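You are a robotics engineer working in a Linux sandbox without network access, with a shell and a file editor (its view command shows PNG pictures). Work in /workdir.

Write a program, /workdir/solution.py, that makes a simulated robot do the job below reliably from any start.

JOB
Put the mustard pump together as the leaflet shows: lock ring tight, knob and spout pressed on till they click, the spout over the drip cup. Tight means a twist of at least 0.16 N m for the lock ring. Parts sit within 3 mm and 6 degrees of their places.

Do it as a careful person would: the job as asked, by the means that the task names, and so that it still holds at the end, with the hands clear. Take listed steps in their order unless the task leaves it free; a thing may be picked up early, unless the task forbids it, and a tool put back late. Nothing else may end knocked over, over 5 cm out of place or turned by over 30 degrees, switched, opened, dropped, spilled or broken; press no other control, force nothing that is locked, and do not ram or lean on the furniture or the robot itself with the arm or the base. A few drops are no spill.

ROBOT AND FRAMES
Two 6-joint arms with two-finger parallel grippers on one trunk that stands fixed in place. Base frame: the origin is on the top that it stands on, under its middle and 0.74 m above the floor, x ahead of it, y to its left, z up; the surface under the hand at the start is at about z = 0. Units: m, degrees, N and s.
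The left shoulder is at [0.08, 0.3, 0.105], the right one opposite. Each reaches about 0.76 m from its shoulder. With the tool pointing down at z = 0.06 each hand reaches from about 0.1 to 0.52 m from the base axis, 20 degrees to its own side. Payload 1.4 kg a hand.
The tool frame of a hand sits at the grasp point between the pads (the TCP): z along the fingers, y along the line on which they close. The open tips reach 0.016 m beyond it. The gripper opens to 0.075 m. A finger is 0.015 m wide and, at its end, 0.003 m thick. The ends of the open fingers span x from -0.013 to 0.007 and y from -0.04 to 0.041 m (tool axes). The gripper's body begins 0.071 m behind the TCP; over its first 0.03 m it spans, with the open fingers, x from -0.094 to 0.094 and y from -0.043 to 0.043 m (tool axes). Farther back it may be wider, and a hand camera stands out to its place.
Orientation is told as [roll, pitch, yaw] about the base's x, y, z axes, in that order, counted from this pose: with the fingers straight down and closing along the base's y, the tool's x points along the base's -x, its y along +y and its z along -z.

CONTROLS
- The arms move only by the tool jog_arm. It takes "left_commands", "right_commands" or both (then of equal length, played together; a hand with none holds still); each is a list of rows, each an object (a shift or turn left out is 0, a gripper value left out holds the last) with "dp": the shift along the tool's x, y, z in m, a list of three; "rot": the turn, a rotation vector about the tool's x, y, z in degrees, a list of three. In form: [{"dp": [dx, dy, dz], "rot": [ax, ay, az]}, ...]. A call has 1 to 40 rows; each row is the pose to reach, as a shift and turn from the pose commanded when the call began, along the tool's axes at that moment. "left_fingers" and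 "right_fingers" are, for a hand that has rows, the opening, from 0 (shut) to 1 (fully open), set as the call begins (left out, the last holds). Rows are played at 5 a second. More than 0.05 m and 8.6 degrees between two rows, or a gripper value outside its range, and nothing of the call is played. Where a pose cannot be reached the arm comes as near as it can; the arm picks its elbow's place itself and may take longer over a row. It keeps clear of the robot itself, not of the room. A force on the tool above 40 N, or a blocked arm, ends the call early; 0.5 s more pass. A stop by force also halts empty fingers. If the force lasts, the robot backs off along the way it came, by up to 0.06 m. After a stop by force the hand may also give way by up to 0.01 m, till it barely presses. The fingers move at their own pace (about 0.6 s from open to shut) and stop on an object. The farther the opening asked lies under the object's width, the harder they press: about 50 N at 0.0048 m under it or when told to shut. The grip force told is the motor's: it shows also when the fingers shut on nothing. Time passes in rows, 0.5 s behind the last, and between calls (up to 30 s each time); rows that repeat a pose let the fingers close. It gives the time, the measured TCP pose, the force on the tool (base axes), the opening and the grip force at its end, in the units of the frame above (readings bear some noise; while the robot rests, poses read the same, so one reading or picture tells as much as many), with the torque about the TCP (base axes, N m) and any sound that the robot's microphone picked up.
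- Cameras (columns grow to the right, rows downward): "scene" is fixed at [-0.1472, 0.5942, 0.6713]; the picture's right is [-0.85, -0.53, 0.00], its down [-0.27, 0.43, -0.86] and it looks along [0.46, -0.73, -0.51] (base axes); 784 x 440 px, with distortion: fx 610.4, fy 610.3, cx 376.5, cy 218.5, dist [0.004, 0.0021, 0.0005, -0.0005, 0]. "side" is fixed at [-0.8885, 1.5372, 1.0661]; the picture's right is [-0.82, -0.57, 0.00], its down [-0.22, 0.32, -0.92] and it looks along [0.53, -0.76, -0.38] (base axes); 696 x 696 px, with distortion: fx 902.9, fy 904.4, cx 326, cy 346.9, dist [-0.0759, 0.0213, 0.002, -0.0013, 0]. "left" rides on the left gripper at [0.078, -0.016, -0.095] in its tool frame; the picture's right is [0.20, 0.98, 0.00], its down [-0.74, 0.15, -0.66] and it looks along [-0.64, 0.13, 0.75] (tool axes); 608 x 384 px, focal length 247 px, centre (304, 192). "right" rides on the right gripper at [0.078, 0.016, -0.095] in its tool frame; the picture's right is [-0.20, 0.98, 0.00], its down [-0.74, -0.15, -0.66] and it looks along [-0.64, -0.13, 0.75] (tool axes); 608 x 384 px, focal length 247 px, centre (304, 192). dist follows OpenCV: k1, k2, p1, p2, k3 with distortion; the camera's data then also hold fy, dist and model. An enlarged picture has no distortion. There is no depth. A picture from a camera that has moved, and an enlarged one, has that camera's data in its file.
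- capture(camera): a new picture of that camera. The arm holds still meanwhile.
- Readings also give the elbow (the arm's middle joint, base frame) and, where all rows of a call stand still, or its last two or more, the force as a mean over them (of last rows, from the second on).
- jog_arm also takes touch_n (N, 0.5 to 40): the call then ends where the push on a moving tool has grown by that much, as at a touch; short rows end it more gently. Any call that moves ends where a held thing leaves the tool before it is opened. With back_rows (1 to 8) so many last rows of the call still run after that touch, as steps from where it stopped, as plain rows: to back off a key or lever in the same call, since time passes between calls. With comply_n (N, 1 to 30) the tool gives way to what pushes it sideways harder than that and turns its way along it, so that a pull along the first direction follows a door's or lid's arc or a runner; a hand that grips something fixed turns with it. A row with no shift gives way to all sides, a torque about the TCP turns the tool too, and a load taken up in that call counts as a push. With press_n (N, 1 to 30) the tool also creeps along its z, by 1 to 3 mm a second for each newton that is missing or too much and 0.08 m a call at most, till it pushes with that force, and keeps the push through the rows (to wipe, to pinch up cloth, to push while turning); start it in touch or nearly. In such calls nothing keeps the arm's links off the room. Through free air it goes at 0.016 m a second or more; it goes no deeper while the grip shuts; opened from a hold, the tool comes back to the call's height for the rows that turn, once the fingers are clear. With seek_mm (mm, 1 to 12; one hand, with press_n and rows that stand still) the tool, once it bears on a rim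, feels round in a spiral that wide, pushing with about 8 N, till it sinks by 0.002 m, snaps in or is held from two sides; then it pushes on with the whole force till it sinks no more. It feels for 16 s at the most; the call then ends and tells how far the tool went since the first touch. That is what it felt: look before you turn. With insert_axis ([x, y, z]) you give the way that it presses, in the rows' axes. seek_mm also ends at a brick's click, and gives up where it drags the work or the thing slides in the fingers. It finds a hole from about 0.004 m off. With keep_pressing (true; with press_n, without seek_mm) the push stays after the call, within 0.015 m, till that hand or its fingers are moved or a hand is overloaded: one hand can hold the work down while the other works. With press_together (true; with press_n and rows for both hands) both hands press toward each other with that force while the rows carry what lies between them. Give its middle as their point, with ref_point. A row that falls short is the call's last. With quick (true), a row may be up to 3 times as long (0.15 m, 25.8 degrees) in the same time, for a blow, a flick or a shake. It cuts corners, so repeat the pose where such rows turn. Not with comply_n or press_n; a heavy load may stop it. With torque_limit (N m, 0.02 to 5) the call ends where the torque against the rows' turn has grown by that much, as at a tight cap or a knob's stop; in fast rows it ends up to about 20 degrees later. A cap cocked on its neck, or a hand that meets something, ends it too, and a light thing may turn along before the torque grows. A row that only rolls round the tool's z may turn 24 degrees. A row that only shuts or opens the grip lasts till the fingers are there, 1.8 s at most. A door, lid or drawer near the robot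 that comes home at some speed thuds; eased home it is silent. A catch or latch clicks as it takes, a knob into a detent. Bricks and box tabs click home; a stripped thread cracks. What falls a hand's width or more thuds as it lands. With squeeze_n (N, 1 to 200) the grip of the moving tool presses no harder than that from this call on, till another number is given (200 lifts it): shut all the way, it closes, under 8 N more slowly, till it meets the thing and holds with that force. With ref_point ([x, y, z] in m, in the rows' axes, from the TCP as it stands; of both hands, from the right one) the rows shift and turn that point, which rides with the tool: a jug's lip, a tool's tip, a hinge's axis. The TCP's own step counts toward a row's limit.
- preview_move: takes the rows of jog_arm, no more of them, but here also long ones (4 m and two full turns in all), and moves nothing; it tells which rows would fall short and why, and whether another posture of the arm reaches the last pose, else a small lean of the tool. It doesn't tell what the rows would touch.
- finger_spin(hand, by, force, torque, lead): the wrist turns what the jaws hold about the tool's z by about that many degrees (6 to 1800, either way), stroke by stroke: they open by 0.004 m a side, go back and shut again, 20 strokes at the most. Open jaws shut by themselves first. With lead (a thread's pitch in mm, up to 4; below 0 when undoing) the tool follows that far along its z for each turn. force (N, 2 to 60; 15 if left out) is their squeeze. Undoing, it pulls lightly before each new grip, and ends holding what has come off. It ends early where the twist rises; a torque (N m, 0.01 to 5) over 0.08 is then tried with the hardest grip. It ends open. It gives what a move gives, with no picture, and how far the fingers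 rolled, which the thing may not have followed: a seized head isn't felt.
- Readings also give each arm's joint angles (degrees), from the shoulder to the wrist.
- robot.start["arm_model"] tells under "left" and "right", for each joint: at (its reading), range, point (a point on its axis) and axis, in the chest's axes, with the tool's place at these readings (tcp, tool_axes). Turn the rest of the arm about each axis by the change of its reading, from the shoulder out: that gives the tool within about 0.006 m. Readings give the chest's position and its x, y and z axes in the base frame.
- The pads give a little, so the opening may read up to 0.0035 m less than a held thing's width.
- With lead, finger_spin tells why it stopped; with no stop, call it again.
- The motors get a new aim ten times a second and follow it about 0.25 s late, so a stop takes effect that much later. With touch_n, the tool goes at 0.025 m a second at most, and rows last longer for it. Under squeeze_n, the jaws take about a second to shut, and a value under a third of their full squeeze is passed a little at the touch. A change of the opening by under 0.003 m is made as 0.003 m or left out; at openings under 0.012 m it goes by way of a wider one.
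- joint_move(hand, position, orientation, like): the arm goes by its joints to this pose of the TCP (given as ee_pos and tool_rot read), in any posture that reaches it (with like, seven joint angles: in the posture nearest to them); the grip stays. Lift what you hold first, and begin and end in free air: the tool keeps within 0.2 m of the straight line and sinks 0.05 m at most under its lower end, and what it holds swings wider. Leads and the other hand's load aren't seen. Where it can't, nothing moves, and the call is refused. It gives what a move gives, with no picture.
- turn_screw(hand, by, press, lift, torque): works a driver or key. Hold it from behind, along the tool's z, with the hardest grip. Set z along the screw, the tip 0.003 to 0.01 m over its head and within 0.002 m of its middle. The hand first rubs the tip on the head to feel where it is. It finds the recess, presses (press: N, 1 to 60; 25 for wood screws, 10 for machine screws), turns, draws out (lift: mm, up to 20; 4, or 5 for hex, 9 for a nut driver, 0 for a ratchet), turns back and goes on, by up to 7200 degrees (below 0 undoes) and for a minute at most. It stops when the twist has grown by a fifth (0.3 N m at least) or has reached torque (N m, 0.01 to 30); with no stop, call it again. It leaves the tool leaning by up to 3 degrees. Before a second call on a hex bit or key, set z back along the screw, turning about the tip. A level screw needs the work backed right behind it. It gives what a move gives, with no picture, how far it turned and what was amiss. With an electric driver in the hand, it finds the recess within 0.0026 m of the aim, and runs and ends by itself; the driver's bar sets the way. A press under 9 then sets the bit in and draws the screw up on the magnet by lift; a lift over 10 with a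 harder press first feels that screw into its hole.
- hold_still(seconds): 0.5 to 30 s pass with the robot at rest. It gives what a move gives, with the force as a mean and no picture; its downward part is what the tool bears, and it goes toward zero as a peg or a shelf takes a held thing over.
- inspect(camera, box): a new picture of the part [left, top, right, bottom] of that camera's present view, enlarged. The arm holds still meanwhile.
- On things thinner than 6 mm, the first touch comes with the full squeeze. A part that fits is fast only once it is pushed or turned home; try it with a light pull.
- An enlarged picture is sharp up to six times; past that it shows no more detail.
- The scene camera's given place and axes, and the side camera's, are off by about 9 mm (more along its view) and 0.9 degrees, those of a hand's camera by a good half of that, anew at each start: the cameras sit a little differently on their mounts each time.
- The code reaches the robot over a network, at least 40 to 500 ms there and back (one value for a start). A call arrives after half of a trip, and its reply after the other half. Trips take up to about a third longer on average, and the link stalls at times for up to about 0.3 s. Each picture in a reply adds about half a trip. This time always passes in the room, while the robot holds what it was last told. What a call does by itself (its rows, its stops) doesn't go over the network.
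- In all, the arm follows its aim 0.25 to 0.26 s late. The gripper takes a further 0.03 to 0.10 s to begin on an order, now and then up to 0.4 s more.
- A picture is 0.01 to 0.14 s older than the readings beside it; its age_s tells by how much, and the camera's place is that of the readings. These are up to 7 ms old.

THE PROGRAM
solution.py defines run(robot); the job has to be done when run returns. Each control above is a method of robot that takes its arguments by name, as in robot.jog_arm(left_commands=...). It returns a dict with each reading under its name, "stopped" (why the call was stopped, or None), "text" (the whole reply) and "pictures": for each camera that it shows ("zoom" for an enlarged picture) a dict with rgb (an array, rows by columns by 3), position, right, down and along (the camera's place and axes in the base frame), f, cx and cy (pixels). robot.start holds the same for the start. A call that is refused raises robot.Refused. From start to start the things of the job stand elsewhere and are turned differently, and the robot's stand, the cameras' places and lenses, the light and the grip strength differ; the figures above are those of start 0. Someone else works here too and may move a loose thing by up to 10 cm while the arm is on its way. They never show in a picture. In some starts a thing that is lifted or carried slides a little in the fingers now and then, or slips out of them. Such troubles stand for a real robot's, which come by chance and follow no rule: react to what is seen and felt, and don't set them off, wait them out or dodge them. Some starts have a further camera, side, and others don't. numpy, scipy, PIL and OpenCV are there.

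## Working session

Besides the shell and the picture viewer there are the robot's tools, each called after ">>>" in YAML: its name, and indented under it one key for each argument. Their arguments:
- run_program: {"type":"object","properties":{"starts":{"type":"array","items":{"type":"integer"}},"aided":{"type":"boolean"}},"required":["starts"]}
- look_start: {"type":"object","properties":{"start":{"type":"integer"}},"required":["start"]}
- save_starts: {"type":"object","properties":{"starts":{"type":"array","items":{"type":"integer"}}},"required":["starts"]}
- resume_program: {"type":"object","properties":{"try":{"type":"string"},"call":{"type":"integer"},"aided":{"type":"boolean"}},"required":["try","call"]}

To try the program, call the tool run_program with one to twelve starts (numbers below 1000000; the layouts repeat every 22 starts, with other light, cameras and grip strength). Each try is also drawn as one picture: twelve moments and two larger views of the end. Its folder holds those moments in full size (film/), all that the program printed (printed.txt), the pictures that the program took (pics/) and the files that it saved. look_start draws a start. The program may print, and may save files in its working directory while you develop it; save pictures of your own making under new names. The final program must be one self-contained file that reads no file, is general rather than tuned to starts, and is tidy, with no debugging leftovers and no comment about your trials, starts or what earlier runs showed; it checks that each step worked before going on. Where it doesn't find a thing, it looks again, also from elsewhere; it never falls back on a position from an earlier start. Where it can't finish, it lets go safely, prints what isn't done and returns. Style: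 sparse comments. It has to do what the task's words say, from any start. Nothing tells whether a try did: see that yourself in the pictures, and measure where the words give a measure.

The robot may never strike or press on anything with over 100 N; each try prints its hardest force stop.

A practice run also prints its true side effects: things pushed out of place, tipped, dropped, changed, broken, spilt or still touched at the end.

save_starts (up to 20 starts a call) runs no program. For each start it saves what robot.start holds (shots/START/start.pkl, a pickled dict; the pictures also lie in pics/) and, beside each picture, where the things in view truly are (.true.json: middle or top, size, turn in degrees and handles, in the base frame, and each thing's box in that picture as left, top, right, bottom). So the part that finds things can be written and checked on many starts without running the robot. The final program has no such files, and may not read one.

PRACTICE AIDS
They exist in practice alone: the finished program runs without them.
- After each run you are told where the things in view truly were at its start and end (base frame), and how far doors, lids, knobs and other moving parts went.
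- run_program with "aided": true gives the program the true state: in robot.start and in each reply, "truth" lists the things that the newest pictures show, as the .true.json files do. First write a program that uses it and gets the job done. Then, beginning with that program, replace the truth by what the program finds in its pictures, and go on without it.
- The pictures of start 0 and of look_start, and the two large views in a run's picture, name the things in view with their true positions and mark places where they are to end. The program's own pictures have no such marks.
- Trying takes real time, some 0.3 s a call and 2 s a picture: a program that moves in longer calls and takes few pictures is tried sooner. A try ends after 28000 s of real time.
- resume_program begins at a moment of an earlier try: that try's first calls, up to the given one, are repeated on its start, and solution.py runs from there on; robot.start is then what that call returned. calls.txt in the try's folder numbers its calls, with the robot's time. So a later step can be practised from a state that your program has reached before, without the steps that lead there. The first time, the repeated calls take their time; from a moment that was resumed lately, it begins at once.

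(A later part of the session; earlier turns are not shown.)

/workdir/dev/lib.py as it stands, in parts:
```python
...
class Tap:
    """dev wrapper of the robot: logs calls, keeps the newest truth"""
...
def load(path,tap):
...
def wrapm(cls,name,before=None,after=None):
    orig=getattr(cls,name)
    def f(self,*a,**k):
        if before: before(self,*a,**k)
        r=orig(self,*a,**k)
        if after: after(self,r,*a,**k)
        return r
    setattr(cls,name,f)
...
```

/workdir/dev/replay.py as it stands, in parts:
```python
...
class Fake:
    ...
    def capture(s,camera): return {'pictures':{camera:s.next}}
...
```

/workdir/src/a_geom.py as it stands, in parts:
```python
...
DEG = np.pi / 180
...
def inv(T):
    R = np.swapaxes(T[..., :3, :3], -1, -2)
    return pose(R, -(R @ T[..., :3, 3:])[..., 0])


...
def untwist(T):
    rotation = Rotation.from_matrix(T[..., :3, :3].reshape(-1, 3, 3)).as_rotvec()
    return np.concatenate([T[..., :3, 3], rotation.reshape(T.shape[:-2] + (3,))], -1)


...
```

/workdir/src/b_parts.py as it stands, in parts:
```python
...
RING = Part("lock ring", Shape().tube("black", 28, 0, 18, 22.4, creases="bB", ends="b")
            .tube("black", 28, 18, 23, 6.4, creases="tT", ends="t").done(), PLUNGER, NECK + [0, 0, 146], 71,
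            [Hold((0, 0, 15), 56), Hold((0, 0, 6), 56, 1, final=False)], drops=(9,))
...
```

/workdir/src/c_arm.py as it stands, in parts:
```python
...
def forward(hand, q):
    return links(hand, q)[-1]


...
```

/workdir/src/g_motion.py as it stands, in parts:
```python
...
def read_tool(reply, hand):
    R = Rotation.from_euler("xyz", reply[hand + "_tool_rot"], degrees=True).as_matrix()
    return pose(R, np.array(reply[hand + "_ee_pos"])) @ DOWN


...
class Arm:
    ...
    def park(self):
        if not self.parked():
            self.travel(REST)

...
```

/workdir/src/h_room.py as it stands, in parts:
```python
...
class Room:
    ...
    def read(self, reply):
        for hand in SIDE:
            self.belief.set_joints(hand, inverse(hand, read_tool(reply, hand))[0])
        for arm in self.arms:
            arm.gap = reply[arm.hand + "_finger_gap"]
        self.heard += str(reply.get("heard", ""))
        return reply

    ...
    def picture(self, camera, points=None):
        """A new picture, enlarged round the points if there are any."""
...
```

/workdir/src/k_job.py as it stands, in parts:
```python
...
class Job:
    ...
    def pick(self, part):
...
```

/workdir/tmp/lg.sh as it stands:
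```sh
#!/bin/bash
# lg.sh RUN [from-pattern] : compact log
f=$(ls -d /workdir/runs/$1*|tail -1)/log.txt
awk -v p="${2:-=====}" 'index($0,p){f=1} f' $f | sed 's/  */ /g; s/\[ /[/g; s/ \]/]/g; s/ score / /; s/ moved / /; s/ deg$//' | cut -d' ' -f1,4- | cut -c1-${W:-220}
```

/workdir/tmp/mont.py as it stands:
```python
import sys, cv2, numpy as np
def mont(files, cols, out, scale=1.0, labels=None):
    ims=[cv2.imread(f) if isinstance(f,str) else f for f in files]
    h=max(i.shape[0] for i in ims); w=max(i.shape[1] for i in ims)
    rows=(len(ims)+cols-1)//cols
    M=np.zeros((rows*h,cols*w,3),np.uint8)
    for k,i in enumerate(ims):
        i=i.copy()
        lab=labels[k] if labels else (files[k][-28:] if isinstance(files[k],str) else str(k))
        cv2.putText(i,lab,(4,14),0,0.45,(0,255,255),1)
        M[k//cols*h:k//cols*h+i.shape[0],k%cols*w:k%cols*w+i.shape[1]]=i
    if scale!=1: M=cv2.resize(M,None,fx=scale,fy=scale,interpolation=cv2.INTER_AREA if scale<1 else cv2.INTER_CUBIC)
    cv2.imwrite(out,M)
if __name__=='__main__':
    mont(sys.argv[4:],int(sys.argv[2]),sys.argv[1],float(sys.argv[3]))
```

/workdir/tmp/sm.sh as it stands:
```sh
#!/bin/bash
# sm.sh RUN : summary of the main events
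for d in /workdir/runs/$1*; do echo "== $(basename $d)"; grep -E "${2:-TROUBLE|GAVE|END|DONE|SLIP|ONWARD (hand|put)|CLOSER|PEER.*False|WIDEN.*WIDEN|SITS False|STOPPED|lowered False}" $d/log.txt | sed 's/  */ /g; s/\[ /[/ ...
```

>>> run_program:
  starts: [11,0,1,3,5,6]
  aided: true

```text
start 11: the program ran to its end; ended at 1399 s after 541 calls; force stops 0; side effects: none; picture: runs/038_start11/film.png
truly, at the start (base frame, m): drip cup middle [0.369, -0.346, 0.028], turned -22.0 degrees; pump lid middle [0.458, 0.055, 0.029], turned -99.0 degrees; pump barrel middle [0.297, -0.036, 0.076], turned -107.0 degrees; valve ball middle [0.29, -0.32, 0.03], turned 90.0 degrees; pump spring middle [0.39, -0.08, 0.057], turned -90.0 degrees; pump plunger middle [0.503, -0.055, 0.052], turned -145.0 degrees; lock ring middle [0.217, -0.352, 0.021], turned -81.0 degrees; pump knob middle [0.503, -0.364, 0.028], turned -71.0 degrees; pump spout middle [0.528, -0.179, 0.016], turned 11.0 degrees; red napkin middle [0.481, 0.276, 0.018], its own corners [[0.499, 0.269, 0.008], [0.533, 0.195, 0.01], [0.459, 0.161, 0.001], [0.379, 0.378, 0.001]], 33% lying open; blue peg tin middle [0.27, 0.34, 0.015], turned -90.0 degrees; clothes peg middle [0.26, 0.245, 0.006], turned -90.0 degrees; mustard well middle [0.34, -0.206, 0.077], turned -90.0 degrees; blue drying board middle [0.375, -0.205, 0.019], turned -90.0 degrees; green fry carton middle [0.37, 0.54, 0.012], turned -90.0 degrees; yellow t-shirt middle [0.341, -0.682, 0.032], its own corners (two of the hem, then the upper outer ends) [[0.345, -0.761, 0.001], [0.337, -0.689, 0.001], [0.439, -0.633, 0.001], [0.264, -0.737, 0.001]], the middle of its top edge [0.363, -0.598, 0.005], 21% lying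 open
truly, at the end (base frame, m): drip cup middle [0.28, -0.232, 0.04], turned 7.0 degrees; pump lid middle [0.384, -0.214, 0.151], turned -81.0 degrees; pump barrel middle [0.401, -0.211, 0.112], turned -129.0 degrees; valve ball middle [0.401, -0.211, 0.061], turned -26.0 degrees; pump spring middle [0.401, -0.211, 0.104], turned -92.0 degrees; pump plunger middle [0.4, -0.21, 0.189], turned -163.0 degrees; lock ring middle [0.217, -0.352, 0.021], turned -81.0 degrees; pump spout middle [0.528, -0.18, 0.016], turned 11.0 degrees; yellow t-shirt middle [0.341, -0.682, 0.032], its own corners (two of the hem, then the upper outer ends) [[0.345, -0.761, 0.001], [0.337, -0.689, 0.001], [0.439, -0.633, 0.001], [0.264, -0.737, 0.001]], the middle of its top edge [0.363, -0.598, 0.005], 21% lying open; green fry carton middle [0.37, 0.54, 0.012], turned -90.0 degrees; pizza box lid flap middle [0.285, 0.625, 0.002], turned to 0.0 degrees (shut 90.0, open 0.0); red fry carton middle [0.21, 0.54, 0.012], turned -90.0 degrees; blue peg tin middle [0.27, 0.34, 0.015], turned -90.0 degrees; red napkin middle [0.481, 0.276, 0.018], its own corners [[0.499, 0.269, 0.008], [0.533, 0.195, 0.01], [0.459, 0.161, 0.001], [0.379, 0.378, 0.001]], 33% lying open; box leaflet middle [0.619, 0.89, 0.133], turned -90.0 degrees; mustard well middle [0.349, -0.22, 0.077], turned -81.0 degrees
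truly, parts that move: pizza box lid flap turns from 90 (shut) to 0 (open) degrees: 0 at the start, 0 to 0 on the way, 0 at the end; pizza box left lid wing turns from 90 (shut) to 0 (open) degrees: 0 at the start, 0 to 0 on the way, 0 at the end; pizza box lid turns from 90 (shut) to 0 (open) degrees: 0 at the start, 0 to 0 on the way, 0 at the end; pizza box left back ear turns from 90 (shut) to 0 (open) degrees: 0 at the start, 0 to 0 on the way, 0 at the end
Gave up: the right arm fell short
left ['lock ring', 'knob', 'spout']

start 0: the program ran to its end; ended at 1128 s after 595 calls; force stops 0; side effects: none; picture: runs/038_start0/film.png
truly, at the start (base frame, m): drip cup middle [0.52, -0.547, 0.028], turned 23.0 degrees; pump lid middle [0.395, 0.022, 0.029], turned 61.0 degrees; pump barrel middle [0.256, -0.085, 0.076], turned -9.0 degrees; valve ball middle [0.29, -0.37, 0.03], turned 91.0 degrees; pump spring middle [0.39, -0.13, 0.057], turned -90.0 degrees; pump plunger middle [0.429, -0.513, 0.052], turned 129.0 degrees; lock ring middle [0.255, -0.438, 0.024], turned -122.0 degrees; pump knob middle [0.335, -0.55, 0.028], turned -51.0 degrees; pump spout middle [0.391, -0.375, 0.021], turned -79.0 degrees; red napkin middle [0.481, 0.226, 0.018], its own corners [[0.499, 0.219, 0.008], [0.533, 0.145, 0.01], [0.459, 0.111, 0.001], [0.379, 0.328, 0.001]], 33% lying open; blue peg tin middle [0.27, 0.29, 0.015], turned -90.0 degrees; clothes peg middle [0.26, 0.195, 0.006], turned -90.0 degrees; green fry carton middle [0.37, 0.49, 0.012], turned -90.0 degrees; yellow t-shirt middle [0.341, -0.732, 0.032], its own corners (two of the hem, then the upper outer ends) [[0.345, -0.811, 0.001], [0.337, -0.739, 0.001], [0.439, -0.683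, 0.001], [0.264, -0.787, 0.001]], the middle of its top edge [0.363, -0.648, 0.005], 21% lying open; red fry carton middle [0.21, 0.49, 0.012], turned -90.0 degrees; pizza box lid flap middle [0.285, 0.575, 0.002], turned to 0.0 degrees (shut 90.0, open 0.0)
truly, at the end (base frame, m): drip cup middle [0.273, -0.259, 0.04], turned 39.0 degrees; pump lid middle [0.377, -0.256, 0.151], turned -89.0 degrees; pump barrel middle [0.395, -0.256, 0.112], turned -55.0 degrees; valve ball middle [0.395, -0.256, 0.061], turned 150.0 degrees; pump spring middle [0.394, -0.255, 0.104], turned -96.0 degrees; pump plunger middle [0.395, -0.256, 0.189], turned 172.0 degrees; lock ring middle [0.395, -0.256, 0.169], turned -105.0 degrees; pump knob middle [0.395, -0.256, 0.233], turned 0.0 degrees; pump spout middle [0.305, -0.258, 0.19], turned -88.0 degrees; green fry carton middle [0.37, 0.49, 0.012], turned -90.0 degrees; yellow t-shirt middle [0.341, -0.732, 0.032], its own corners (two of the hem, then the upper outer ends) [[0.345, -0.811, 0.001], [0.337, -0.739, 0.001], [0.439, -0.683, 0.001], [0.264, -0.787, 0.001]], the middle of its top edge [0.363, -0.648, 0.005], 21% lying open; pizza box left lid wing middle [0.393, 0.685, 0.002], turned to 0.0 degrees (shut 90.0, open 0.0); pizza box lid flap middle [0.285, 0.575, 0.002], turned to 0.0 degrees (shut 90.0, open 0.0); pizza box lid middle [0.285, 0.688, 0.002], turned to 0.0 degrees (shut 90.0, open 0.0); red fry carton middle [0.21, 0.49, 0.012], turned -90.0 degrees; pizza box left back ear middle [0.403, 0.807, 0.002], turned to 0.0 degrees (shut 90.0, open 0.0)
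truly, parts that move: pizza box lid flap turns from 90 (shut) to 0 (open) degrees: 0 at the start, 0 to 0 on the way, 0 at the end; pizza box left lid wing turns from 90 (shut) to 0 (open) degrees: 0 at the start, 0 to 0 on the way, 0 at the end; pizza box lid turns from 90 (shut) to 0 (open) degrees: 0 at the start, 0 to 0 on the way, 0 at the end; pizza box left back ear turns from 90 (shut) to 0 (open) degrees: 0 at the start, 0 to 0 on the way, 0 at the end
left []

start 1: the program ran to its end; ended at 1149 s after 581 calls; force stops 0; side effects: none; picture: runs/038_start1/film.png
truly, at the start (base frame, m): drip cup middle [0.436, -0.462, 0.028], turned 138.0 degrees; pump lid middle [0.344, 0.044, 0.029], turned 159.0 degrees; pump barrel middle [0.147, -0.104, 0.018], turned -83.0 degrees; valve ball middle [0.29, -0.32, 0.03], turned 90.0 degrees; pump spring middle [0.39, -0.08, 0.057], turned -90.0 degrees; pump plunger middle [0.487, -0.221, 0.052], turned -120.0 degrees; lock ring middle [0.308, -0.537, 0.012], turned -2.0 degrees; pump knob middle [0.349, -0.461, 0.028], turned 81.0 degrees; pump spout middle [0.348, -0.4, 0.021], turned -76.0 degrees; red napkin middle [0.481, 0.276, 0.018], its own corners [[0.499, 0.269, 0.008], [0.533, 0.195, 0.01], [0.459, 0.161, 0.001], [0.379, 0.378, 0.001]], 33% lying open; blue peg tin middle [0.27, 0.34, 0.015], turned -90.0 degrees; clothes peg middle [0.26, 0.245, 0.006], turned -90.0 degrees; mustard well middle [0.34, -0.206, 0.077], turned -90.0 degrees; blue drying board middle [0.375, -0.205, 0.019], turned -90.0 degrees; green fry carton middle [0.37, 0.54, 0.012], turned -90.0 degrees; yellow t-shirt middle [0.341, -0.682, 0.032], its own corners (two of the hem, then the upper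 outer ends) [[0.345, -0.761, 0.001], [0.337, -0.689, 0.001], [0.439, -0.633, 0.001], [0.264, -0.737, 0.001]], the middle of its top edge [0.363, -0.598, 0.005], 21% lying open
truly, at the end (base frame, m): drip cup middle [0.271, -0.205, 0.04], turned 166.0 degrees; pump lid middle [0.376, -0.205, 0.151], turned -89.0 degrees; pump barrel middle [0.394, -0.205, 0.112], turned 66.0 degrees; valve ball middle [0.393, -0.205, 0.061], turned 110.0 degrees; pump spring middle [0.395, -0.205, 0.104], turned -89.0 degrees; pump plunger middle [0.394, -0.205, 0.189], turned -76.0 degrees; lock ring middle [0.394, -0.205, 0.169], turned 44.0 degrees; pump knob middle [0.394, -0.205, 0.233], turned 161.0 degrees; pump spout middle [0.303, -0.205, 0.19], turned -91.0 degrees; yellow t-shirt middle [0.341, -0.682, 0.032], its own corners (two of the hem, then the upper outer ends) [[0.345, -0.761, 0.001], [0.337, -0.689, 0.001], [0.439, -0.633, 0.001], [0.264, -0.737, 0.001]], the middle of its top edge [0.363, -0.598, 0.005], 21% lying open; green fry carton middle [0.37, 0.54, 0.012], turned -90.0 degrees; pizza box lid flap middle [0.285, 0.625, 0.002], turned to 0.0 degrees (shut 90.0, open 0.0); pizza box left lid wing middle [0.393, 0.735, 0.002], turned to 0.0 degrees (shut 90.0, open 0.0); red fry carton middle [0.21, 0.54, 0.012], turned -90.0 degrees; blue peg tin middle [0.27, 0.34, 0.015], turned -90.0 degrees; red napkin middle [0.481, 0.276, 0.018], its own corners [[0.499, 0.269, 0.008], [0.533, 0.195, 0.01], [0.459, 0.161, 0.001], [0.379, 0.378, 0.001]], 33% lying open
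truly, parts that move: pizza box lid flap turns from 90 (shut) to 0 (open) degrees: 0 at the start, 0 to 0 on the way, 0 at the end; pizza box left lid wing turns from 90 (shut) to 0 (open) degrees: 0 at the start, 0 to 0 on the way, 0 at the end
left []

start 3: the program ran to its end; ended at 1091 s after 498 calls; force stops 0; side effects: none; picture: runs/038_start3/film.png
truly, at the start (base frame, m): drip cup middle [0.5, -0.265, 0.028], turned 77.0 degrees; pump lid middle [0.461, 0.231, 0.029], turned -175.0 degrees; pump barrel middle [0.191, -0.026, 0.064], turned -102.0 degrees; valve ball middle [0.29, -0.17, 0.03], turned 90.0 degrees; pump spring middle [0.39, 0.07, 0.057], turned -90.0 degrees; pump plunger middle [0.516, -0.147, 0.052], turned -64.0 degrees; lock ring middle [0.202, -0.222, 0.018], turned 97.0 degrees; pump knob middle [0.469, -0.342, 0.028], turned 57.0 degrees; pump spout middle [0.388, -0.225, 0.051], turned -90.0 degrees; red napkin middle [0.481, 0.426, 0.018], its own corners [[0.499, 0.419, 0.008], [0.533, 0.345, 0.01], [0.459, 0.311, 0.001], [0.379, 0.528, 0.001]], 33% lying open; clothes peg middle [0.26, 0.395, 0.006], turned -90.0 degrees; mustard well middle [0.34, -0.055, 0.077], turned -90.0 degrees; blue peg tin middle [0.27, 0.49, 0.015], turned -90.0 degrees; yellow t-shirt middle [0.341, -0.532, 0.032], its own corners (two of the hem, then the upper outer ends) [[0.345, -0.611, 0.001], [0.337, -0.539, 0.001], [0.439, -0.483, 0.001], [0.264, -0.587, 0.001]], the middle of its top edge [0.363, -0.448, 0.005], 21% lying open; blue drying board middle [0.375, -0.055, 0.019], turned -90.0 degrees; pump leaflet middle [0.648, -0.018, 0.133], turned -90.0 degrees
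truly, at the end (base frame, m): drip cup middle [0.271, -0.055, 0.04], turned 77.0 degrees; pump lid middle [0.375, -0.054, 0.151], turned -90.0 degrees; pump barrel middle [0.392, -0.054, 0.112], turned -123.0 degrees; pump spring middle [0.392, -0.053, 0.104], turned -101.0 degrees; pump plunger middle [0.393, -0.053, 0.189], turned -53.0 degrees; lock ring middle [0.393, -0.054, 0.169], turned 105.0 degrees; pump knob middle [0.393, -0.053, 0.232], turned 97.0 degrees; pump spout middle [0.302, -0.054, 0.19], turned -90.0 degrees; yellow t-shirt middle [0.341, -0.532, 0.032], its own corners (two of the hem, then the upper outer ends) [[0.345, -0.611, 0.001], [0.337, -0.539, 0.001], [0.439, -0.483, 0.001], [0.264, -0.587, 0.001]], the middle of its top edge [0.363, -0.448, 0.005], 21% lying open; green fry carton middle [0.37, 0.69, 0.012], turned -90.0 degrees; blue peg tin middle [0.27, 0.49, 0.015], turned -90.0 degrees; red napkin middle [0.481, 0.426, 0.018], its own corners [[0.499, 0.419, 0.008], [0.533, 0.345, 0.01], [0.459, 0.311, 0.001], [0.379, 0.528, 0.001]], 33% lying open; red fry carton middle [0.21, 0.69, 0.012], turned -90.0 degrees; pizza box lid flap middle [0.285, 0.775, 0.002], turned to 0.0 degrees (shut 90.0, open 0.0); clothes peg middle [0.26, 0.395, 0.006], turned -90.0 degrees; pizza box left lid wing middle [0.393, 0.885, 0.002], turned to 0.0 degrees (shut 90.0, open 0.0)
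truly, parts that move: pizza box lid flap turns from 90 (shut) to 0 (open) degrees: 0 at the start, 0 to 0 on the way, 0 at the end; pizza box left lid wing turns from 90 (shut) to 0 (open) degrees: 0 at the start, 0 to 0 on the way, 0 at the end
left []

start 5: the program ran to its end; ended at 1219 s after 615 calls; force stops 0; side effects: none; picture: runs/038_start5/film.png
truly, at the start (base frame, m): drip cup middle [0.327, -0.351, 0.028], turned 124.0 degrees; pump lid middle [0.396, 0.05, 0.029], turned -80.0 degrees; pump barrel middle [0.248, -0.008, 0.076], turned -7.0 degrees; valve ball middle [0.24, -0.32, 0.03], turned 90.0 degrees; pump spring middle [0.34, -0.08, 0.057], turned -90.0 degrees; pump plunger middle [0.46, -0.495, 0.052], turned 12.0 degrees; lock ring middle [0.226, -0.461, 0.024], turned 42.0 degrees; pump knob middle [0.331, -0.49, 0.028], turned 76.0 degrees; pump spout middle [0.475, -0.346, 0.019], turned 0.0 degrees; red napkin middle [0.431, 0.276, 0.018], its own corners [[0.449, 0.269, 0.008], [0.483, 0.195, 0.01], [0.409, 0.161, 0.001], [0.329, 0.378, 0.001]], 33% lying open; blue peg tin middle [0.22, 0.34, 0.015], turned -90.0 degrees; yellow t-shirt middle [0.291, -0.682, 0.032], its own corners (two of the hem, then the upper outer ends) [[0.295, -0.761, 0.001], [0.287, -0.689, 0.001], [0.389, -0.633, 0.001], [0.214, -0.737, 0.001]], the middle of its top edge [0.313, -0.598, 0.005], 21% lying open; green fry carton middle [0.32, 0.54, 0.012], turned -90.0 degrees; red fry carton middle [0.16, 0.54, 0.012], turned -90.0 degrees; mustard well middle [0.29, -0.205, 0.077], turned -90.0 degrees; blue drying board middle [0.325, -0.205, 0.019], turned -90.0 degrees
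truly, at the end (base frame, m): drip cup middle [0.221, -0.205, 0.04], turned -77.0 degrees; pump lid middle [0.326, -0.204, 0.151], turned -90.0 degrees; pump barrel middle [0.344, -0.204, 0.112], turned -29.0 degrees; valve ball middle [0.344, -0.204, 0.061], turned 69.0 degrees; pump spring middle [0.343, -0.204, 0.104], turned -87.0 degrees; pump plunger middle [0.344, -0.204, 0.189], turned 64.0 degrees; lock ring middle [0.344, -0.204, 0.169], turned 84.0 degrees; pump knob middle [0.344, -0.204, 0.232], turned 135.0 degrees; pump spout middle [0.253, -0.204, 0.19], turned -90.0 degrees; green fry carton middle [0.32, 0.54, 0.012], turned -90.0 degrees; yellow t-shirt middle [0.291, -0.682, 0.032], its own corners (two of the hem, then the upper outer ends) [[0.295, -0.761, 0.001], [0.287, -0.689, 0.001], [0.389, -0.633, 0.001], [0.214, -0.737, 0.001]], the middle of its top edge [0.313, -0.598, 0.005], 21% lying open; red fry carton middle [0.16, 0.54, 0.012], turned -90.0 degrees; blue peg tin middle [0.22, 0.34, 0.015], turned -90.0 degrees; red napkin middle [0.431, 0.276, 0.018], its own corners [[0.449, 0.269, 0.008], [0.483, 0.195, 0.01], [0.409, 0.161, 0.001], [0.329, 0.378, 0.001]], 33% lying open; mustard well middle [0.29, -0.205, 0.077], turned -90.0 degrees; pump leaflet middle [0.613, -0.204, 0.133], turned -89.0 degrees
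truly, parts that move: pizza box left lid wing turns from 90 (shut) to 0 (open) degrees: 0 at the start, 0 to 0 on the way, 0 at the end; pizza box lid flap turns from 90 (shut) to 0 (open) degrees: 0 at the start, 0 to 0 on the way, 0 at the end; pizza box lid turns from 90 (shut) to 0 (open) degrees: 0 at the start, 0 to 0 on the way, 0 at the end; pizza box left back ear turns from 90 (shut) to 0 (open) degrees: 0 at the start, 0 to 0 on the way, 0 at the end
left []

start 6: the program ran to its end; ended at 1796 s after 1125 calls; force stops 0; side effects: pump spout is still touched; picture: runs/038_start6/film.png
truly, at the start (base frame, m): drip cup middle [0.461, -0.355, 0.028], turned -54.0 degrees; pump lid middle [0.483, 0.078, 0.029], turned 177.0 degrees; pump barrel middle [0.192, -0.028, 0.064], turned -69.0 degrees; valve ball middle [0.29, -0.27, 0.03], turned 90.0 degrees; pump spring middle [0.39, -0.03, 0.057], turned -90.0 degrees; pump plunger middle [0.561, -0.026, 0.034], turned -49.0 degrees; lock ring middle [0.268, -0.441, 0.024], turned -177.0 degrees; pump knob middle [0.523, -0.278, 0.028], turned 2.0 degrees; pump spout middle [0.491, -0.442, 0.019], turned -56.0 degrees; red napkin middle [0.481, 0.326, 0.018], its own corners [[0.499, 0.319, 0.008], [0.533, 0.245, 0.01], [0.459, 0.211, 0.001], [0.379, 0.428, 0.001]], 33% lying open; mustard well middle [0.34, -0.155, 0.077], turned -90.0 degrees; clothes peg middle [0.26, 0.295, 0.006], turned -90.0 degrees; blue drying board middle [0.375, -0.155, 0.019], turned -90.0 degrees; blue peg tin middle [0.27, 0.39, 0.015], turned -90.0 degrees; pump leaflet middle [0.661, -0.159, 0.133], turned -89.0 degrees; green fry carton middle [0.37, 0.59, 0.012], turned -90.0 degrees
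truly, at the end (base frame, m): drip cup middle [0.271, -0.154, 0.04], turned -12.0 degrees; pump lid middle [0.375, -0.155, 0.151], turned -91.0 degrees; pump barrel middle [0.392, -0.156, 0.112], turned -122.0 degrees; valve ball middle [0.392, -0.156, 0.061], turned 83.0 degrees; pump spring middle [0.393, -0.155, 0.104], turned -92.0 degrees; pump plunger middle [0.393, -0.156, 0.189], turned -27.0 degrees; lock ring middle [0.393, -0.155, 0.169], turned -164.0 degrees; pump knob middle [0.393, -0.156, 0.232], turned 12.0 degrees; pump spout middle [0.388, -0.603, 0.253], turned 117.0 degrees; yellow t-shirt middle [0.341, -0.632, 0.032], its own corners (two of the hem, then the upper outer ends) [[0.345, -0.711, 0.001], [0.337, -0.639, 0.001], [0.439, -0.583, 0.001], [0.264, -0.687, 0.001]], the middle of its top edge [0.363, -0.548, 0.005], 21% lying open; blue peg tin middle [0.27, 0.39, 0.015], turned -90.0 degrees; red napkin middle [0.481, 0.326, 0.018], its own corners [[0.499, 0.319, 0.008], [0.533, 0.245, 0.01], [0.459, 0.211, 0.001], [0.379, 0.428, 0.001]], 33% lying open; clothes peg middle [0.26, 0.295, 0.006], turned -90.0 degrees
truly, parts that move: pizza box left back ear turns from 90 (shut) to 0 (open) degrees: 0 at the start, 0 to 0 on the way, 0 at the end; pizza box lid flap turns from 90 (shut) to 0 (open) degrees: 0 at the start, 0 to 0 on the way, 0 at the end; pizza box left lid wing turns from 90 (shut) to 0 (open) degrees: 0 at the start, 0 to 0 on the way, 0 at the end; pizza box lid turns from 90 (shut) to 0 (open) degrees: 0 at the start, 0 to 0 on the way, 0 at the end
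Gave up: the spout can't be set in as it is held
left ['spout']
```

```bash
cd /workdir; W=150 tmp/sm.sh 038 'TROUBLE|GAVE|END|SLIP|ONWARD (hand|put)|CLOSER|PEER.*False|SITS False|STOPPED|lowered False' | sed 's/ truth.*//' | awk '{k=$0; sub(/^#[0-9]+ /,"",k); if(k==p){c++} else {if(c)print "   x"c+1; c=0; print} p=k}' | head -120
```

```text
== 038_start0
#245 TROUBLE Failed the lock ring is not where it was
#361 STOPPED stopped in row 22 (right hand): the torque grew by the amount asked; the commanded pose is now the measured one
#399 SLIP [-1.02 -.15 .58]
#441 ONWARD hand_over 11.2
#481 SLIP [.15 -.89 2.91]
#493 lowered False aside 1.5 h 15.5
#493 TROUBLE Failed the spout does not go in
#530 STOPPED stopped in row 4 (left hand): the arm was blocked; the commanded pose is now the measured one
#531 STOPPED stopped in row 7 (left hand): the arm was blocked; the commanded pose is now the measured one
#532 STOPPED stopped in row 8 (left hand): the arm was blocked; the commanded pose is now the measured one
#533 STOPPED stopped in row 21 (left hand): the arm was blocked; the commanded pose is now the measured one
#540 SITS False aside 21.4 h 1.0
#595 END []
#595 t1128 c89
== 038_start1
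#40 CLOSER spout True
#85 ONWARD put_down 9.6
#251 TROUBLE Failed the plunger is not where it was
#262 TROUBLE Failed the plunger lies otherwise than it seemed
#272 TROUBLE Failed the plunger is not where it was
#282 TROUBLE Failed the plunger lies otherwise than it seemed
#303 ONWARD put_down 4.2
#451 STOPPED stopped in row 22 (right hand): the torque grew by the amount asked; the commanded pose is now the measured one
#487 SLIP [1.17 .31 -1.03]
#514 ONWARD hand_over 7.6
#581 END []
#581 t1149 c111
== 038_start11
#41 CLOSER spout True
#246 TROUBLE Failed the lock ring is not where it was
   x5
#311 TROUBLE Failed the right arm fell short
   x18
#530 GAVE UP the right arm fell short
#541 END ['lock ring', 'knob', 'spout']
#541 t1399 c110
== 038_start3
#41 SLIP [.24 .11 1.06]
#73 ONWARD put_down 4.7
#139 SLIP [.62 .7 10.65]
#149 SLIP [-1.74 -1.07 -2.17]
#154 SLIP [-.34 -.33 -8.16]
#270 STOPPED stopped in row 17 (right hand): the arm was blocked (arm near the robot's body); the commanded pose is now the measured one
#270 TROUBLE Stopped the right arm was stopped: stopped in row 17 (right hand): the arm was blocked (arm near the robot's body); the commanded pose is
#389 STOPPED stopped in row 13 (right hand): the torque grew by the amount asked; the commanded pose is now the measured one
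#498 END []
#498 t1091 c92
== 038_start5
#40 CLOSER spout True
#68 lowered False aside 6.6 h 8.5
#68 TROUBLE Failed the drip cup does not go in
#84 lowered False aside 6.1 h 7.9
#84 TROUBLE Failed the drip cup does not go in
#87 ONWARD put_down 4.3
#200 SLIP [.42 .09 14.8]
#209 lowered False aside 4.8 h 23.8
#209 TROUBLE Failed the barrel does not go in
#221 SLIP [-1.26 -.15 -15.87]
#222 lowered False aside .5 h 113.0
#222 TROUBLE Failed the barrel does not go in
#225 ONWARD put_down 4.4
#468 STOPPED stopped in row 20 (right hand): the torque grew by the amount asked; the commanded pose is now the measured one
#532 TROUBLE Failed the grip missed the spout
#551 SLIP [-1.2 -.42 .02]
#551 ONWARD hand_over 8.9
#574 SLIP [1.33 -2.3 -.24]
#615 END []
#615 t1219 c110
== 038_start6
#39 CLOSER spout True
#237 SITS False aside 4.5 h .1
#237 TROUBLE Failed no grip for the spring
#240 SITS False aside 4.8 h .1
#240 TROUBLE Failed no grip for the spring
#390 STOPPED stopped in row 28 (right hand): the torque grew by the amount asked; the commanded pose is now the measured one
#410 STOPPED stopped in row 3 (right hand): the torque grew by the amount asked; the commanded pose is now the measured one
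#501 TROUBLE Failed the spout can't be set in as it is held
   x22
#1117 GAVE UP the spout can't be set in as it is held
#1125 END ['spout']
#1125 t1796 c152
```

```bash
cd /workdir; W=190 tmp/lg.sh 038_start11 | awk '{n=substr($1,2)+0} n>=240&&n<=335' | sed 's/ truth.*//' | head -75
```

```text
#240 glide r z 257.9 [0.96 0.39 2.53] F [1.1, -0.3, 0.9] T [0.01, 0.01, 0.01]
#243 obs r:lid 0.76/154 0.5 | r:arrel 0.82/114 0.4 | l:lid 0.69/209 0.4 | l:arrel 0.96/83 0.2 | s:well 0.72/24 0.0 | s:lid 0.66/255 0.3 | s:arrel 0.90/97 0.1 | r:unger 0.76/97 0.8 | l:unger 
#243 SITS True aside 0.9 h -0.5
#243 DONE plunger [18.6 0.3 136.2] yaw -20.0 lean 0.1
#243 SAVED s_plunger
#243 ===== lock ring
#243 GRASP lock ring right 0 tilt 30 [217.7 -352.2 9.9] yaw -0.1 lean 0.5
#244 travel r [4 -46 144 62 114 48] [1.6 0.93 1.44]
#246 obs r:well 0.72/75 4.3 | r:board 0.61/161 0.8 | r:well 0.77/71 0.2 | r: ring 0.35!/134 1.7
#246 TROUBLE Failed the lock ring is not where it was
#250 obs r: ring 0.35!/134 2.5
#250 travel l [-40 15 65 60 90 0] [0.65 -0.65 -0.55]
#251 travel r [-48 -22 100 78 72 59] [0.65 -2.58 0.29]
#253 obs r:board 0.87/133 4.4
#253 travel r [-8 -17 96 82 92 90] [-0.71 0.29 -1.01]
#255 obs r:well 0.51/74 2.8 | r:board 0.70/200 1.5 | r:well 0.50/77 0.6
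#255 travel r [-55 -30 109 74 97 -91] [-0.09 0.93 1.]
#257 obs r:well 0.70/110 4.7 | r:board 0.62/223 0.4 | r:well 0.69/115 0.1
#257 travel r [-40 15 65 60 90 0] [0.53 0.05 2.85]
#258 obs s:well 0.69/298 0.1 | s:board 0.69/355 0.1 | s:well 0.69/298 0.1
#258 FOUND [('ring', [219, -352, 22], 0)]
#258 GRASP lock ring right 0 tilt 30 [218.5 -352.2 10.8] yaw -0.0 lean 0.2
#259 travel r [-44 -35 140 67 62 -73] [-1.43 0.99 -0.63]
#261 obs r:well 0.59/200 2.7 | r:board 0.63/295 0.7 | r:well 0.61/193 0.4 | r: ring 0.37!/137 4.8
#261 TROUBLE Failed the lock ring is not where it was
#266 obs r: ring 0.39!/137 5.0
#266 travel r [-49 -3 89 81 65 62] [0.26 0.34 -2.68]
#268 obs r:well 0.92/24 3.5 | r:board 0.87/154 1.3 | r:well 0.98/25 0.3
#268 travel r [-69 -25 102 80 83 108] [1.45 -2.42 1.9]
#270 obs r:well 0.99/23 4.4 | r:board 0.86/85 1.1 | r:well 0.99/23 0.2
#270 travel r [41 -15 86 84 113 86] [0.01 -0.89 -0.95]
#272 obs r:well 0.77/257 1.2 | r:board 0.77/138 0.1 | r:well 0.75/260 0.2
#272 travel r [-40 15 65 60 90 0] [-0.36 1.25 3.05]
#273 obs s:well 0.71/298 0.1 | s:board 0.69/355 0.1 | s:well 0.71/298 0.1
#273 FOUND [('ring', [219, -354, 22], 1)]
#273 GRASP lock ring right 0 tilt 29 [219.0 -353.4 10.1] yaw -0.0 lean 0.6
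#274 travel r [8 -23 134 74 119 97] [-0.95 -0.97 -0.71]
#276 obs r:board 0.86/100 3.7 | r: ring 0.28!/136 2.2
#276 TROUBLE Failed the lock ring is not where it was
#280 obs r: ring 0.30!/136 2.9
#280 travel r [-33 -16 98 84 61 45] [-0.34 -0.3 -2.2]
#282 obs r:well 0.57/202 2.0 | r:board 0.75/201 0.2 | r:well 0.58/198 0.3
#282 travel r [3 -12 100 79 106 -108] [1.43 1.09 -1.77]
#284 obs r:well 0.68/205 2.5 | r:board 0.72/168 0.9 | r:well 0.66/217 0.2
#284 travel r [-31 -23 105 83 108 -112] [-0.62 -0.03 1.28]
#286 obs r:well 0.97/75 2.6 | r:board 0.80/124 0.8 | r:well 0.97/73 0.2
#286 travel r [-40 15 65 60 90 0] [-0.96 1.36 3.26]
#287 obs s:well 0.70/298 0.1 | s:board 0.69/354 0.1 | s:well 0.70/298 0.1
#287 FOUND [('ring', [219, -353, 22], 0)]
#287 GRASP lock ring right 0 tilt 30 [218.9 -353.0 10.3] yaw 0.0 lean 0.4
#288 travel r [-45 -25 135 73 60 -98] [-0.05 -0.44 -0.51]
#290 obs r:well 0.75/179 2.0 | r:board 0.68/199 1.2 | r:well 0.71/196 0.2 | r: ring 0.32!/135 4.3
#290 TROUBLE Failed the lock ring is not where it was
#295 obs r: ring 0.33!/135 4.8
#295 travel r [-54 -30 106 80 73 56] [-0.08 0.32 -0.57]
#297 obs r:board 0.87/99 3.7
#297 travel r [-70 -19 103 82 77 103] [-0.64 -0.53 -1.82]
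#299 obs r:well 0.75/152 4.0 | r:board 0.87/94 1.0 | r:well 0.76/153 0.2
#299 travel r [-3 -30 94 81 93 91] [0.85 -0.65 2.81]
#301 obs r:well 0.52/169 1.4 | r:board 0.74/204 0.4 | r:well 0.53/169 0.6
#301 travel r [-40 15 65 60 90 0] [-0.15 2.56 1.15]
#302 obs s:well 0.70/298 0.1 | s:board 0.69/352 0.1 | s:well 0.70/298 0.1
#302 FOUND [('ring', [218, -352, 22], 1)]
#302 GRASP lock ring right 0 tilt 45 [218.6 -352.2 10.6] yaw -0.0 lean 1.4
#303 travel r [33 -28 143 76 135 106] [3.24 -0.23 3.68]
#305 obs r:well 0.82/42 2.8 | r:board 0.76/124 0.8 | r:well 0.84/42 0.2 | r: ring 0.28!/137 2.6
#305 TROUBLE Failed the lock ring is not where it was
#311 obs r: ring 0.28!/138 2.8
#311 TROUBLE Failed the right arm fell short
#315 grip r 74.2 0.0
#316 glide r z 101.0 [4.79 -21.98 -44.82] F [-8.3, 5.0, 1.2] T [-0.22, -0.67, 0.49]
#318 travel l [79 0 93 81 118 -96] [-0.19 0.05 0.79]
#320 obs l:well 0.84/148 2.1 | l:board 0.92/198 1.7 | l:well 0.82/149 0.5
#320 travel l [64 22 61 77 113 -99] [-0.25 -0.37 0.48]
#322 obs l:well 0.78/203 1.0 | l:board 0.93/261 0.7 | l:well 0.78/198 0.1
```

```bash
cd /workdir; W=170 tmp/lg.sh 038_start11 | awk '{n=substr($1,2)+0} n>=323&&n<=372' | sed 's/ truth.*//' | grep -v obs | head -30; ls runs/038_start11/film runs/038_start11/ | head -40; python3 tmp/mont.py tmp/m.jpg 3 0.6 runs/038_start11/o246_r_lockring.jpg runs/038_start11/o276_r_lockring.jpg runs/038_start11/o305_r_lockring.jpg
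```

```text
#324 travel l [-40 15 65 60 90 0] [-0.75 1.18 -3.07]
#326 TROUBLE Failed the right arm fell short
#330 grip r 74.9 0.1
#331 glide r z 167.2 [-8.64 -18.06 -33.81] F [0.2, -0.3, 0.2] T [0.11, 0.01, -0.03]
#333 travel l [77 -17 118 49 127 -105] [1.27 0.36 1.74]
#336 travel l [78 21 65 61 102 107] [-0.93 1.13 -0.67]
#338 travel l [-9 0 79 83 46 77] [1.78 0.93 -2.31]
#340 travel l [-40 15 65 60 90 0] [0.24 -0.66 -1.85]
#341 TROUBLE Failed the right arm fell short
#344 travel l [34 11 74 81 61 70] [0.37 0.48 1.53]
#346 travel l [58 6 76 68 72 63] [-0.67 -0.39 -1.88]
#348 travel l [25 11 69 79 84 -107] [2.62 -2.2 2.57]
#350 travel l [-40 15 65 60 90 0] [-1.68 -0.42 -0.18]
#351 TROUBLE Failed the right arm fell short
#354 travel l [19 14 80 59 53 107] [0.84 0.93 -2.42]
#356 travel l [73 17 67 77 75 75] [-0.58 -0.09 1.7]
#358 travel l [8 8 88 69 50 71] [0.07 0.39 -0.31]
#360 travel l [-40 15 65 60 90 0] [0.14 -2.75 -1.18]
#361 TROUBLE Failed the right arm fell short
#365 grip r 74.9 0.1
#366 glide r z 193.1 [-11.72 -23.9 -24.81] F [-1.3, -2.9, 2.1] T [0.0, 0.03, 0.0]
#368 travel l [77 -3 92 77 114 -99] [0.19 -0.28 1.]
#370 travel l [56 20 62 69 106 -101] [-0.65 0.08 1.07]
#372 travel l [74 -21 107 82 125 -57] [0.29 0.09 0.32]
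runs/038_start11/:
calls.txt
film
film.png
log.txt
o044_r_dripcup.jpg
o045_s_dripcup.jpg
o047_r_dripcup.jpg
o049_r_dripcup.jpg
o052_r_dripcup.jpg
o057_l_dripcup.jpg
o057_r_dripcup.jpg
o057_s_dripcup.jpg
o062_l_dripcup.jpg
o062_r_dripcup.jpg
o066_l_dripcup.jpg
o066_r_dripcup.jpg
o074_l_dripcup.jpg
o074_r_dripcup.jpg
o074_s_dripcup.jpg
o077_r_lid.jpg
o078_s_lid.jpg
o080_r_lid.jpg
o082_r_lid.jpg
o085_r_lid.jpg
o091_l_lid.jpg
o091_r_lid.jpg
o091_s_lid.jpg
o096_l_lid.jpg
o096_r_lid.jpg
o104_l_lid.jpg
o104_r_lid.jpg
o104_s_lid.jpg
o108_r_barrel.jpg
o109_s_barrel.jpg
o111_r_barrel.jpg
o113_r_barrel.jpg
o116_r_barrel.jpg
o121_l_barrel.jpg
o121_l_lid.jpg
```

View /workdir/tmp/m.jpg

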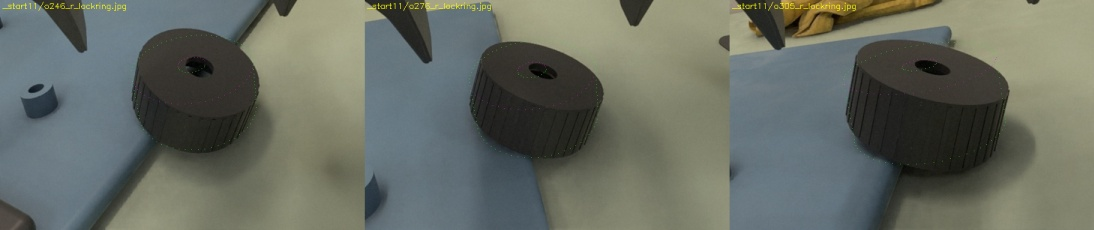

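```bash
cd /workdir; cat > solution.py <<'E'
exec(open('/workdir/dev/lib.py').read())
def run(robot):
    tap=Tap(robot); job=load('/workdir/runs/038_start11/s_plunger.pkl',tap); room=job.room
    arm=room.arms[1]; job.room.arms[0].park(); arm.park()
    def show(w,r):
        print(w,np.array(r['right_ee_pos'])*1e3,np.array(r['right_tool_rot']),(np.array(r['right_joint angles'])).round(),[l[:200] for l in r['text'].split('\n') if 'reach' in l or 'stop' in l])
    show('rest',tap.last)
    # far up, out of reach
    R=read_tool(tap.last,'right')[:3,:3]
    def jog(d,n): 
        r=room.read(tap.jog_arm(right_commands=[{'dp':(R.T@np.array(d)*(k+1)/n).tolist()} for k in range(n)]+[{'dp':(R.T@np.array(d)).tolist()}]*2)); show(str(d),r)
    jog([0,0,0.5],20); jog([0,0,0],1); 
    R=read_tool(tap.last,'right')[:3,:3]
    jog([0,0,-0.1],5); jog([0,0,-0.1],5)
    T=read_tool(tap.last,'right'); 
    r=room.read(tap.joint_move(hand='right',position=tap.last['right_ee_pos'],orientation=tap.last['right_tool_rot'],like=tap.last['right_joint angles'])); show('jm',r); print(r['text'][-300:])
    jog([0,0,0],1)
E
```

```text
(no output)
```

>>> resume_program:
  try: "038_start11"
  call: 243

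```text
start 11: the program ran to its end; ended at 560 s after 8 calls; force stops 0; side effects: none; picture: runs/039_start11/film.png
truly, at the start (base frame, m): drip cup middle [0.369, -0.346, 0.028], turned -22.0 degrees; pump lid middle [0.458, 0.055, 0.029], turned -99.0 degrees; pump barrel middle [0.297, -0.036, 0.076], turned -107.0 degrees; valve ball middle [0.29, -0.32, 0.03], turned 90.0 degrees; pump spring middle [0.39, -0.08, 0.057], turned -90.0 degrees; pump plunger middle [0.503, -0.055, 0.052], turned -145.0 degrees; lock ring middle [0.217, -0.352, 0.021], turned -81.0 degrees; pump knob middle [0.503, -0.364, 0.028], turned -71.0 degrees; pump spout middle [0.528, -0.179, 0.016], turned 11.0 degrees; red napkin middle [0.481, 0.276, 0.018], its own corners [[0.499, 0.269, 0.008], [0.533, 0.195, 0.01], [0.459, 0.161, 0.001], [0.379, 0.378, 0.001]], 33% lying open; blue peg tin middle [0.27, 0.34, 0.015], turned -90.0 degrees; clothes peg middle [0.26, 0.245, 0.006], turned -90.0 degrees; mustard well middle [0.34, -0.206, 0.077], turned -90.0 degrees; blue drying board middle [0.375, -0.205, 0.019], turned -90.0 degrees; green fry carton middle [0.37, 0.54, 0.012], turned -90.0 degrees; yellow t-shirt middle [0.341, -0.682, 0.032], its own corners (two of the hem, then the upper outer ends) [[0.345, -0.761, 0.001], [0.337, -0.689, 0.001], [0.439, -0.633, 0.001], [0.264, -0.737, 0.001]], the middle of its top edge [0.363, -0.598, 0.005], 21% lying open
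truly, at the end (base frame, m): drip cup middle [0.271, -0.206, 0.04], turned -2.0 degrees; pump lid middle [0.375, -0.206, 0.151], turned -89.0 degrees; pump barrel middle [0.393, -0.205, 0.112], turned -137.0 degrees; valve ball middle [0.393, -0.205, 0.061], turned -41.0 degrees; pump spring middle [0.393, -0.206, 0.104], turned -99.0 degrees; pump plunger middle [0.394, -0.205, 0.189], turned -166.0 degrees; lock ring middle [0.217, -0.352, 0.021], turned -81.0 degrees; pump knob middle [0.503, -0.364, 0.028], turned -71.0 degrees; pump spout middle [0.528, -0.179, 0.016], turned 11.0 degrees; yellow t-shirt middle [0.341, -0.682, 0.032], its own corners (two of the hem, then the upper outer ends) [[0.345, -0.761, 0.001], [0.337, -0.689, 0.001], [0.439, -0.633, 0.001], [0.264, -0.737, 0.001]], the middle of its top edge [0.363, -0.598, 0.005], 21% lying open; green fry carton middle [0.37, 0.54, 0.012], turned -90.0 degrees; pizza box lid flap middle [0.285, 0.625, 0.002], turned to 0.0 degrees (shut 90.0, open 0.0); red fry carton middle [0.21, 0.54, 0.012], turned -90.0 degrees; blue peg tin middle [0.27, 0.34, 0.015], turned -90.0 degrees; mustard well middle [0.34, -0.206, 0.077], turned -90.0 degrees; blue drying board middle [0.375, -0.205, 0.019], turned -90.0 degrees
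truly, parts that move: pizza box lid flap turns from 90 (shut) to 0 (open) degrees: 0 at the start, 0 to 0 on the way, 0 at the end
rest [ 397.5 -582.2  249.6] [  0.1 -40.2 -39.9] [-40.  15.   0.  65.  60.  90.  -0.] []
[0, 0, 0.5] [ 399.8 -583.9  321.8] [  0.1 -42.3 -39.9] [-40.  32.   0.  18.  87.  90.   0.] ['right hand out of reach, approached as far as the arm can: row 3 (row 3: joint 4 at its end (1 is at the shoulder); short by 0.011 m and 0.0 degrees)']
[0, 0, 0] [ 398.2 -582.8  318.7] [  0.1 -41.4 -39.9] [-40.  32.   0.  19.  87.  90.   0.] []
[0, 0, -0.1] [ 397.2 -582.5  211.3] [  0.1 -39.5 -39.9] [-40.  12.   0.  77.  51.  90.  -0.] []
[0, 0, -0.1] [ 394.5 -581.2  114.2] [  0.1 -39.9 -39.9] [-40.  10.   0. 102.  28.  90.  -0.] []
jm [ 394.6 -581.3  114. ] [  0.1 -39.9 -39.9] [-40.  10.   0. 102.  28.  90.  -0.] []
 -0.6, 0.1]
right_torque: [0.01, -0.03, 0.0]
right_finger_gap: 0.0227
right_gripper_force: 0.2
right_joint angles: [-40.1, 10.4, 0.0, 102.1, 27.7, 89.7, -0.2]
right_elbow: [0.112, -0.344, 0.365]
chest position: [-0.0001, -0.0001, 0.105]
chest axes: [[1.0, 0.0, 0.0], [0.0, 1.0, 0.0], [0.0, 0.0, 1.0]]
[0, 0, 0] [ 394.6 -581.3  114. ] [  0.1 -39.9 -39.9] [-40.  10.   0. 102.  28.  90.  -0.] []
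```

```bash
cd /workdir; W=200 tmp/lg.sh 038_start3 | awk '{n=substr($1,2)+0} n>=256&&n<=285' | sed 's/ truth.*//' | grep -v obs | head -30; echo; W=200 tmp/lg.sh 038_start3 | awk '{n=substr($1,2)+0} n>=128&&n<=160' | sed 's/ truth.*//' | head -40
```

```text
#259 settle r [-0.08 0.32 -0.33] off [0.2 0.1 -0.5 -0.2 0.4 0.2]
#261 lower aside 0.5 h 32.4 end 4.0
#262 glide r z 231.5 [0.94 0.77 -0.76] F [3.0, 1.6, 2.1] T [-0.01, 0.08, 0.04]
#263 glide r z 215.5 [0.64 0.76 -1.36] F [4.4, 2.7, 2.5] T [-0.02, 0.07, 0.05]
#263 lowered True aside 1.1 h 2.6
#265 grip r 22.8 0.1
#266 glide r z 253.7 [0.09 1.21 1.03] F [1.7, -1.5, -0.3] T [-0.03, 0.03, -0.01]
#269 SITS True aside 0.7 h -0.6
#269 DONE plunger [17.4 0.5 136.1] yaw 10.1 lean 0.5
#269 SAVED s_plunger
#269 ===== lock ring
#269 GRASP lock ring right 0 tilt 39 [208.5 -225.3 4.3] yaw 98.7 lean 12.0
#270 STOPPED stopped in row 17 (right hand): the arm was blocked (arm near the robot's body); the commanded pose is now the measured one
#270 TROUBLE Stopped the right arm was stopped: stopped in row 17 (right hand): the arm was blocked (arm near the robot's body); the commanded pose is now the measured one
#273 GRASP lock ring left 0 tilt 46 [206.4 -225.8 6.7] yaw 98.7 lean 13.7
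#274 travel l [76 22 103 9 89 -20] [4.79 -1.56 -1.61]
#278 settle l [1.92 -1.39 4.2] off [0.3 -0.1 0. 0.1 -0.3 -0.1] dq [-0.1 -0. -0.4 0.3 0.1 0.1] q [76. 26. 99. 7. 89. -20.] [-0.3, 1.1, 0.5]
#281 settle l [0.05 0.79 1.61] off [0.3 0.1 0.1 -0.3 -0.3 -0.2]
#284 settle l [0.6 0.84 0.56] off [0.4 0.2 0.1 -0.5 -0.3 -0.2]

#128 obs r:arrel 0.76/174 0.5
#128 SAVED s_held128
#128 ONWARD place 2.2
#129 travel l [-40 15 65 60 90 0] [3.33 1.85 -5.06]
#130 travel r [34 11 54 70 84 -3] [0.5 -3.43 1.39]
#131 travel l [16 24 76 57 22 30] [1.19 2.34 -4.42]
#137 obs l:lid 0.64/308 3.2 | s:well 0.77/37 0.3 | s:lid 0.64/301 0.4 | r:arrel 0.71/172 0.8 | l:arrel 0.77/170 3.6 | s:arrel 0.80/168 1.0
#137 settle r [0.54 -0.46 -1.75] off [0.1 -0.3 -0.3 -0.4 0.1 0.1]
#139 obs r:lid 0.96!/11 1.0 | l:lid 0.67/264 0.5
#139 SLIP [0.62 0.7 10.65]
#142 obs r:arrel 0.75/181 0.3 | WIDEN | l:arrel 0.69/171 11.4
#142 settle r [-0.18 -0.3 1.86] off [0.1 -0.3 -0.2 -0.3 -0.1 0.]
#147 obs r:lid 0.06!/20 1.1 | l:lid 0.66/264 0.6 | r:arrel 0.65/181 0.3 | l:arrel 0.72/152 1.9
#147 settle r [-0.52 -1.14 2.56] off [0.2 -0.2 -0.2 -0.2 -0. 0.1]
#149 obs r:lid 0.05!/19 1.5 | l:lid 0.66/264 0.3
#149 SLIP [-1.74 -1.07 -2.17]
#152 obs r:arrel 0.79/176 0.3 | l:arrel 0.74/153 0.7
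#152 settle r [1.08 0.88 5.36] off [0.1 -0.2 0.1 -0.2 -0. 0.1] dq [0. -0. -0.4 -0.1 0.1 -0.] q [34. 7. 64. 63. 84. -3.] [3.2, -0.9, 3.2]
#154 obs l:lid 0.65/265 0.3
#154 SLIP [-0.34 -0.33 -8.16]
#154 obs r:arrel 0.74/180 0.3 | WIDEN | l:arrel 0.76/155 7.5
#154 lower aside 2.6 h 130.1 end 12.0
#155 glide r z 286.2 [0.61 0.5 -1.98] F [1.0, 1.4, 2.3] T [-0.02, -0.03, 0.06]
#156 glide r z 268.2 [-0.46 0.53 -2.08] F [2.3, 0.6, 1.3] T [-0.03, 0.04, 0.01]
#157 glide r z 250.1 [-0.48 0.57 -1.6] F [4.9, 3.4, 4.6] T [-0.07, 0.05, 0.07]
#158 glide r z 232.5 [-0.9 0.39 -1.26] F [0.3, 0.8, 0.3] T [0.01, 0.04, 0.03]
#159 glide r z 215.2 [-0.63 0.7 -0.22] F [0.3, -0.1, 0.5] T [0.01, 0.01, 0.01]
#160 glide r z 199.0 [-0.38 1.18 -0.32] F [0.7, 0.0, 0.1] T [0.01, 0.02, 0.0]
```

```bash
cd /workdir; cat > solution.py <<'E'
exec(open('/workdir/dev/lib.py').read())
def run(robot):
    tap=Tap(robot); job=load('/workdir/runs/038_start3/s_plunger.pkl',tap); room=job.room
    def pv(arm,qs):
        steps=untwist(inv(forward(arm.hand,arm.aim+arm.bend+arm.offset))@forward(arm.hand,np.array(qs)))
        try: print('preview',robot.preview_move(**{arm.hand+'_commands':[{"dp": s[:3].tolist(), "rot": (s[3:] / DEG).tolist()} for s in steps]})['text'][:600])
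        except robot.Refused as e: print('refused',e)
    def before(s,qs,*a,**k):
        print(s.hand,len(qs),(s.q/DEG).round()); print((qs[::3]/DEG).round().astype(int).tolist(),(qs[-1]/DEG).round()); pv(s,qs[:40])
    wrapm(Arm,'follow',before=before)
    try: job.pick(RING)
    except Failed as e: print(e)
    print(tap.last['text'])
    room.picture('scene'); 
    try: robot.capture(camera='side')
    except robot.Refused: pass
    robot.capture(camera='left')
E
```

```text
(no output)
```

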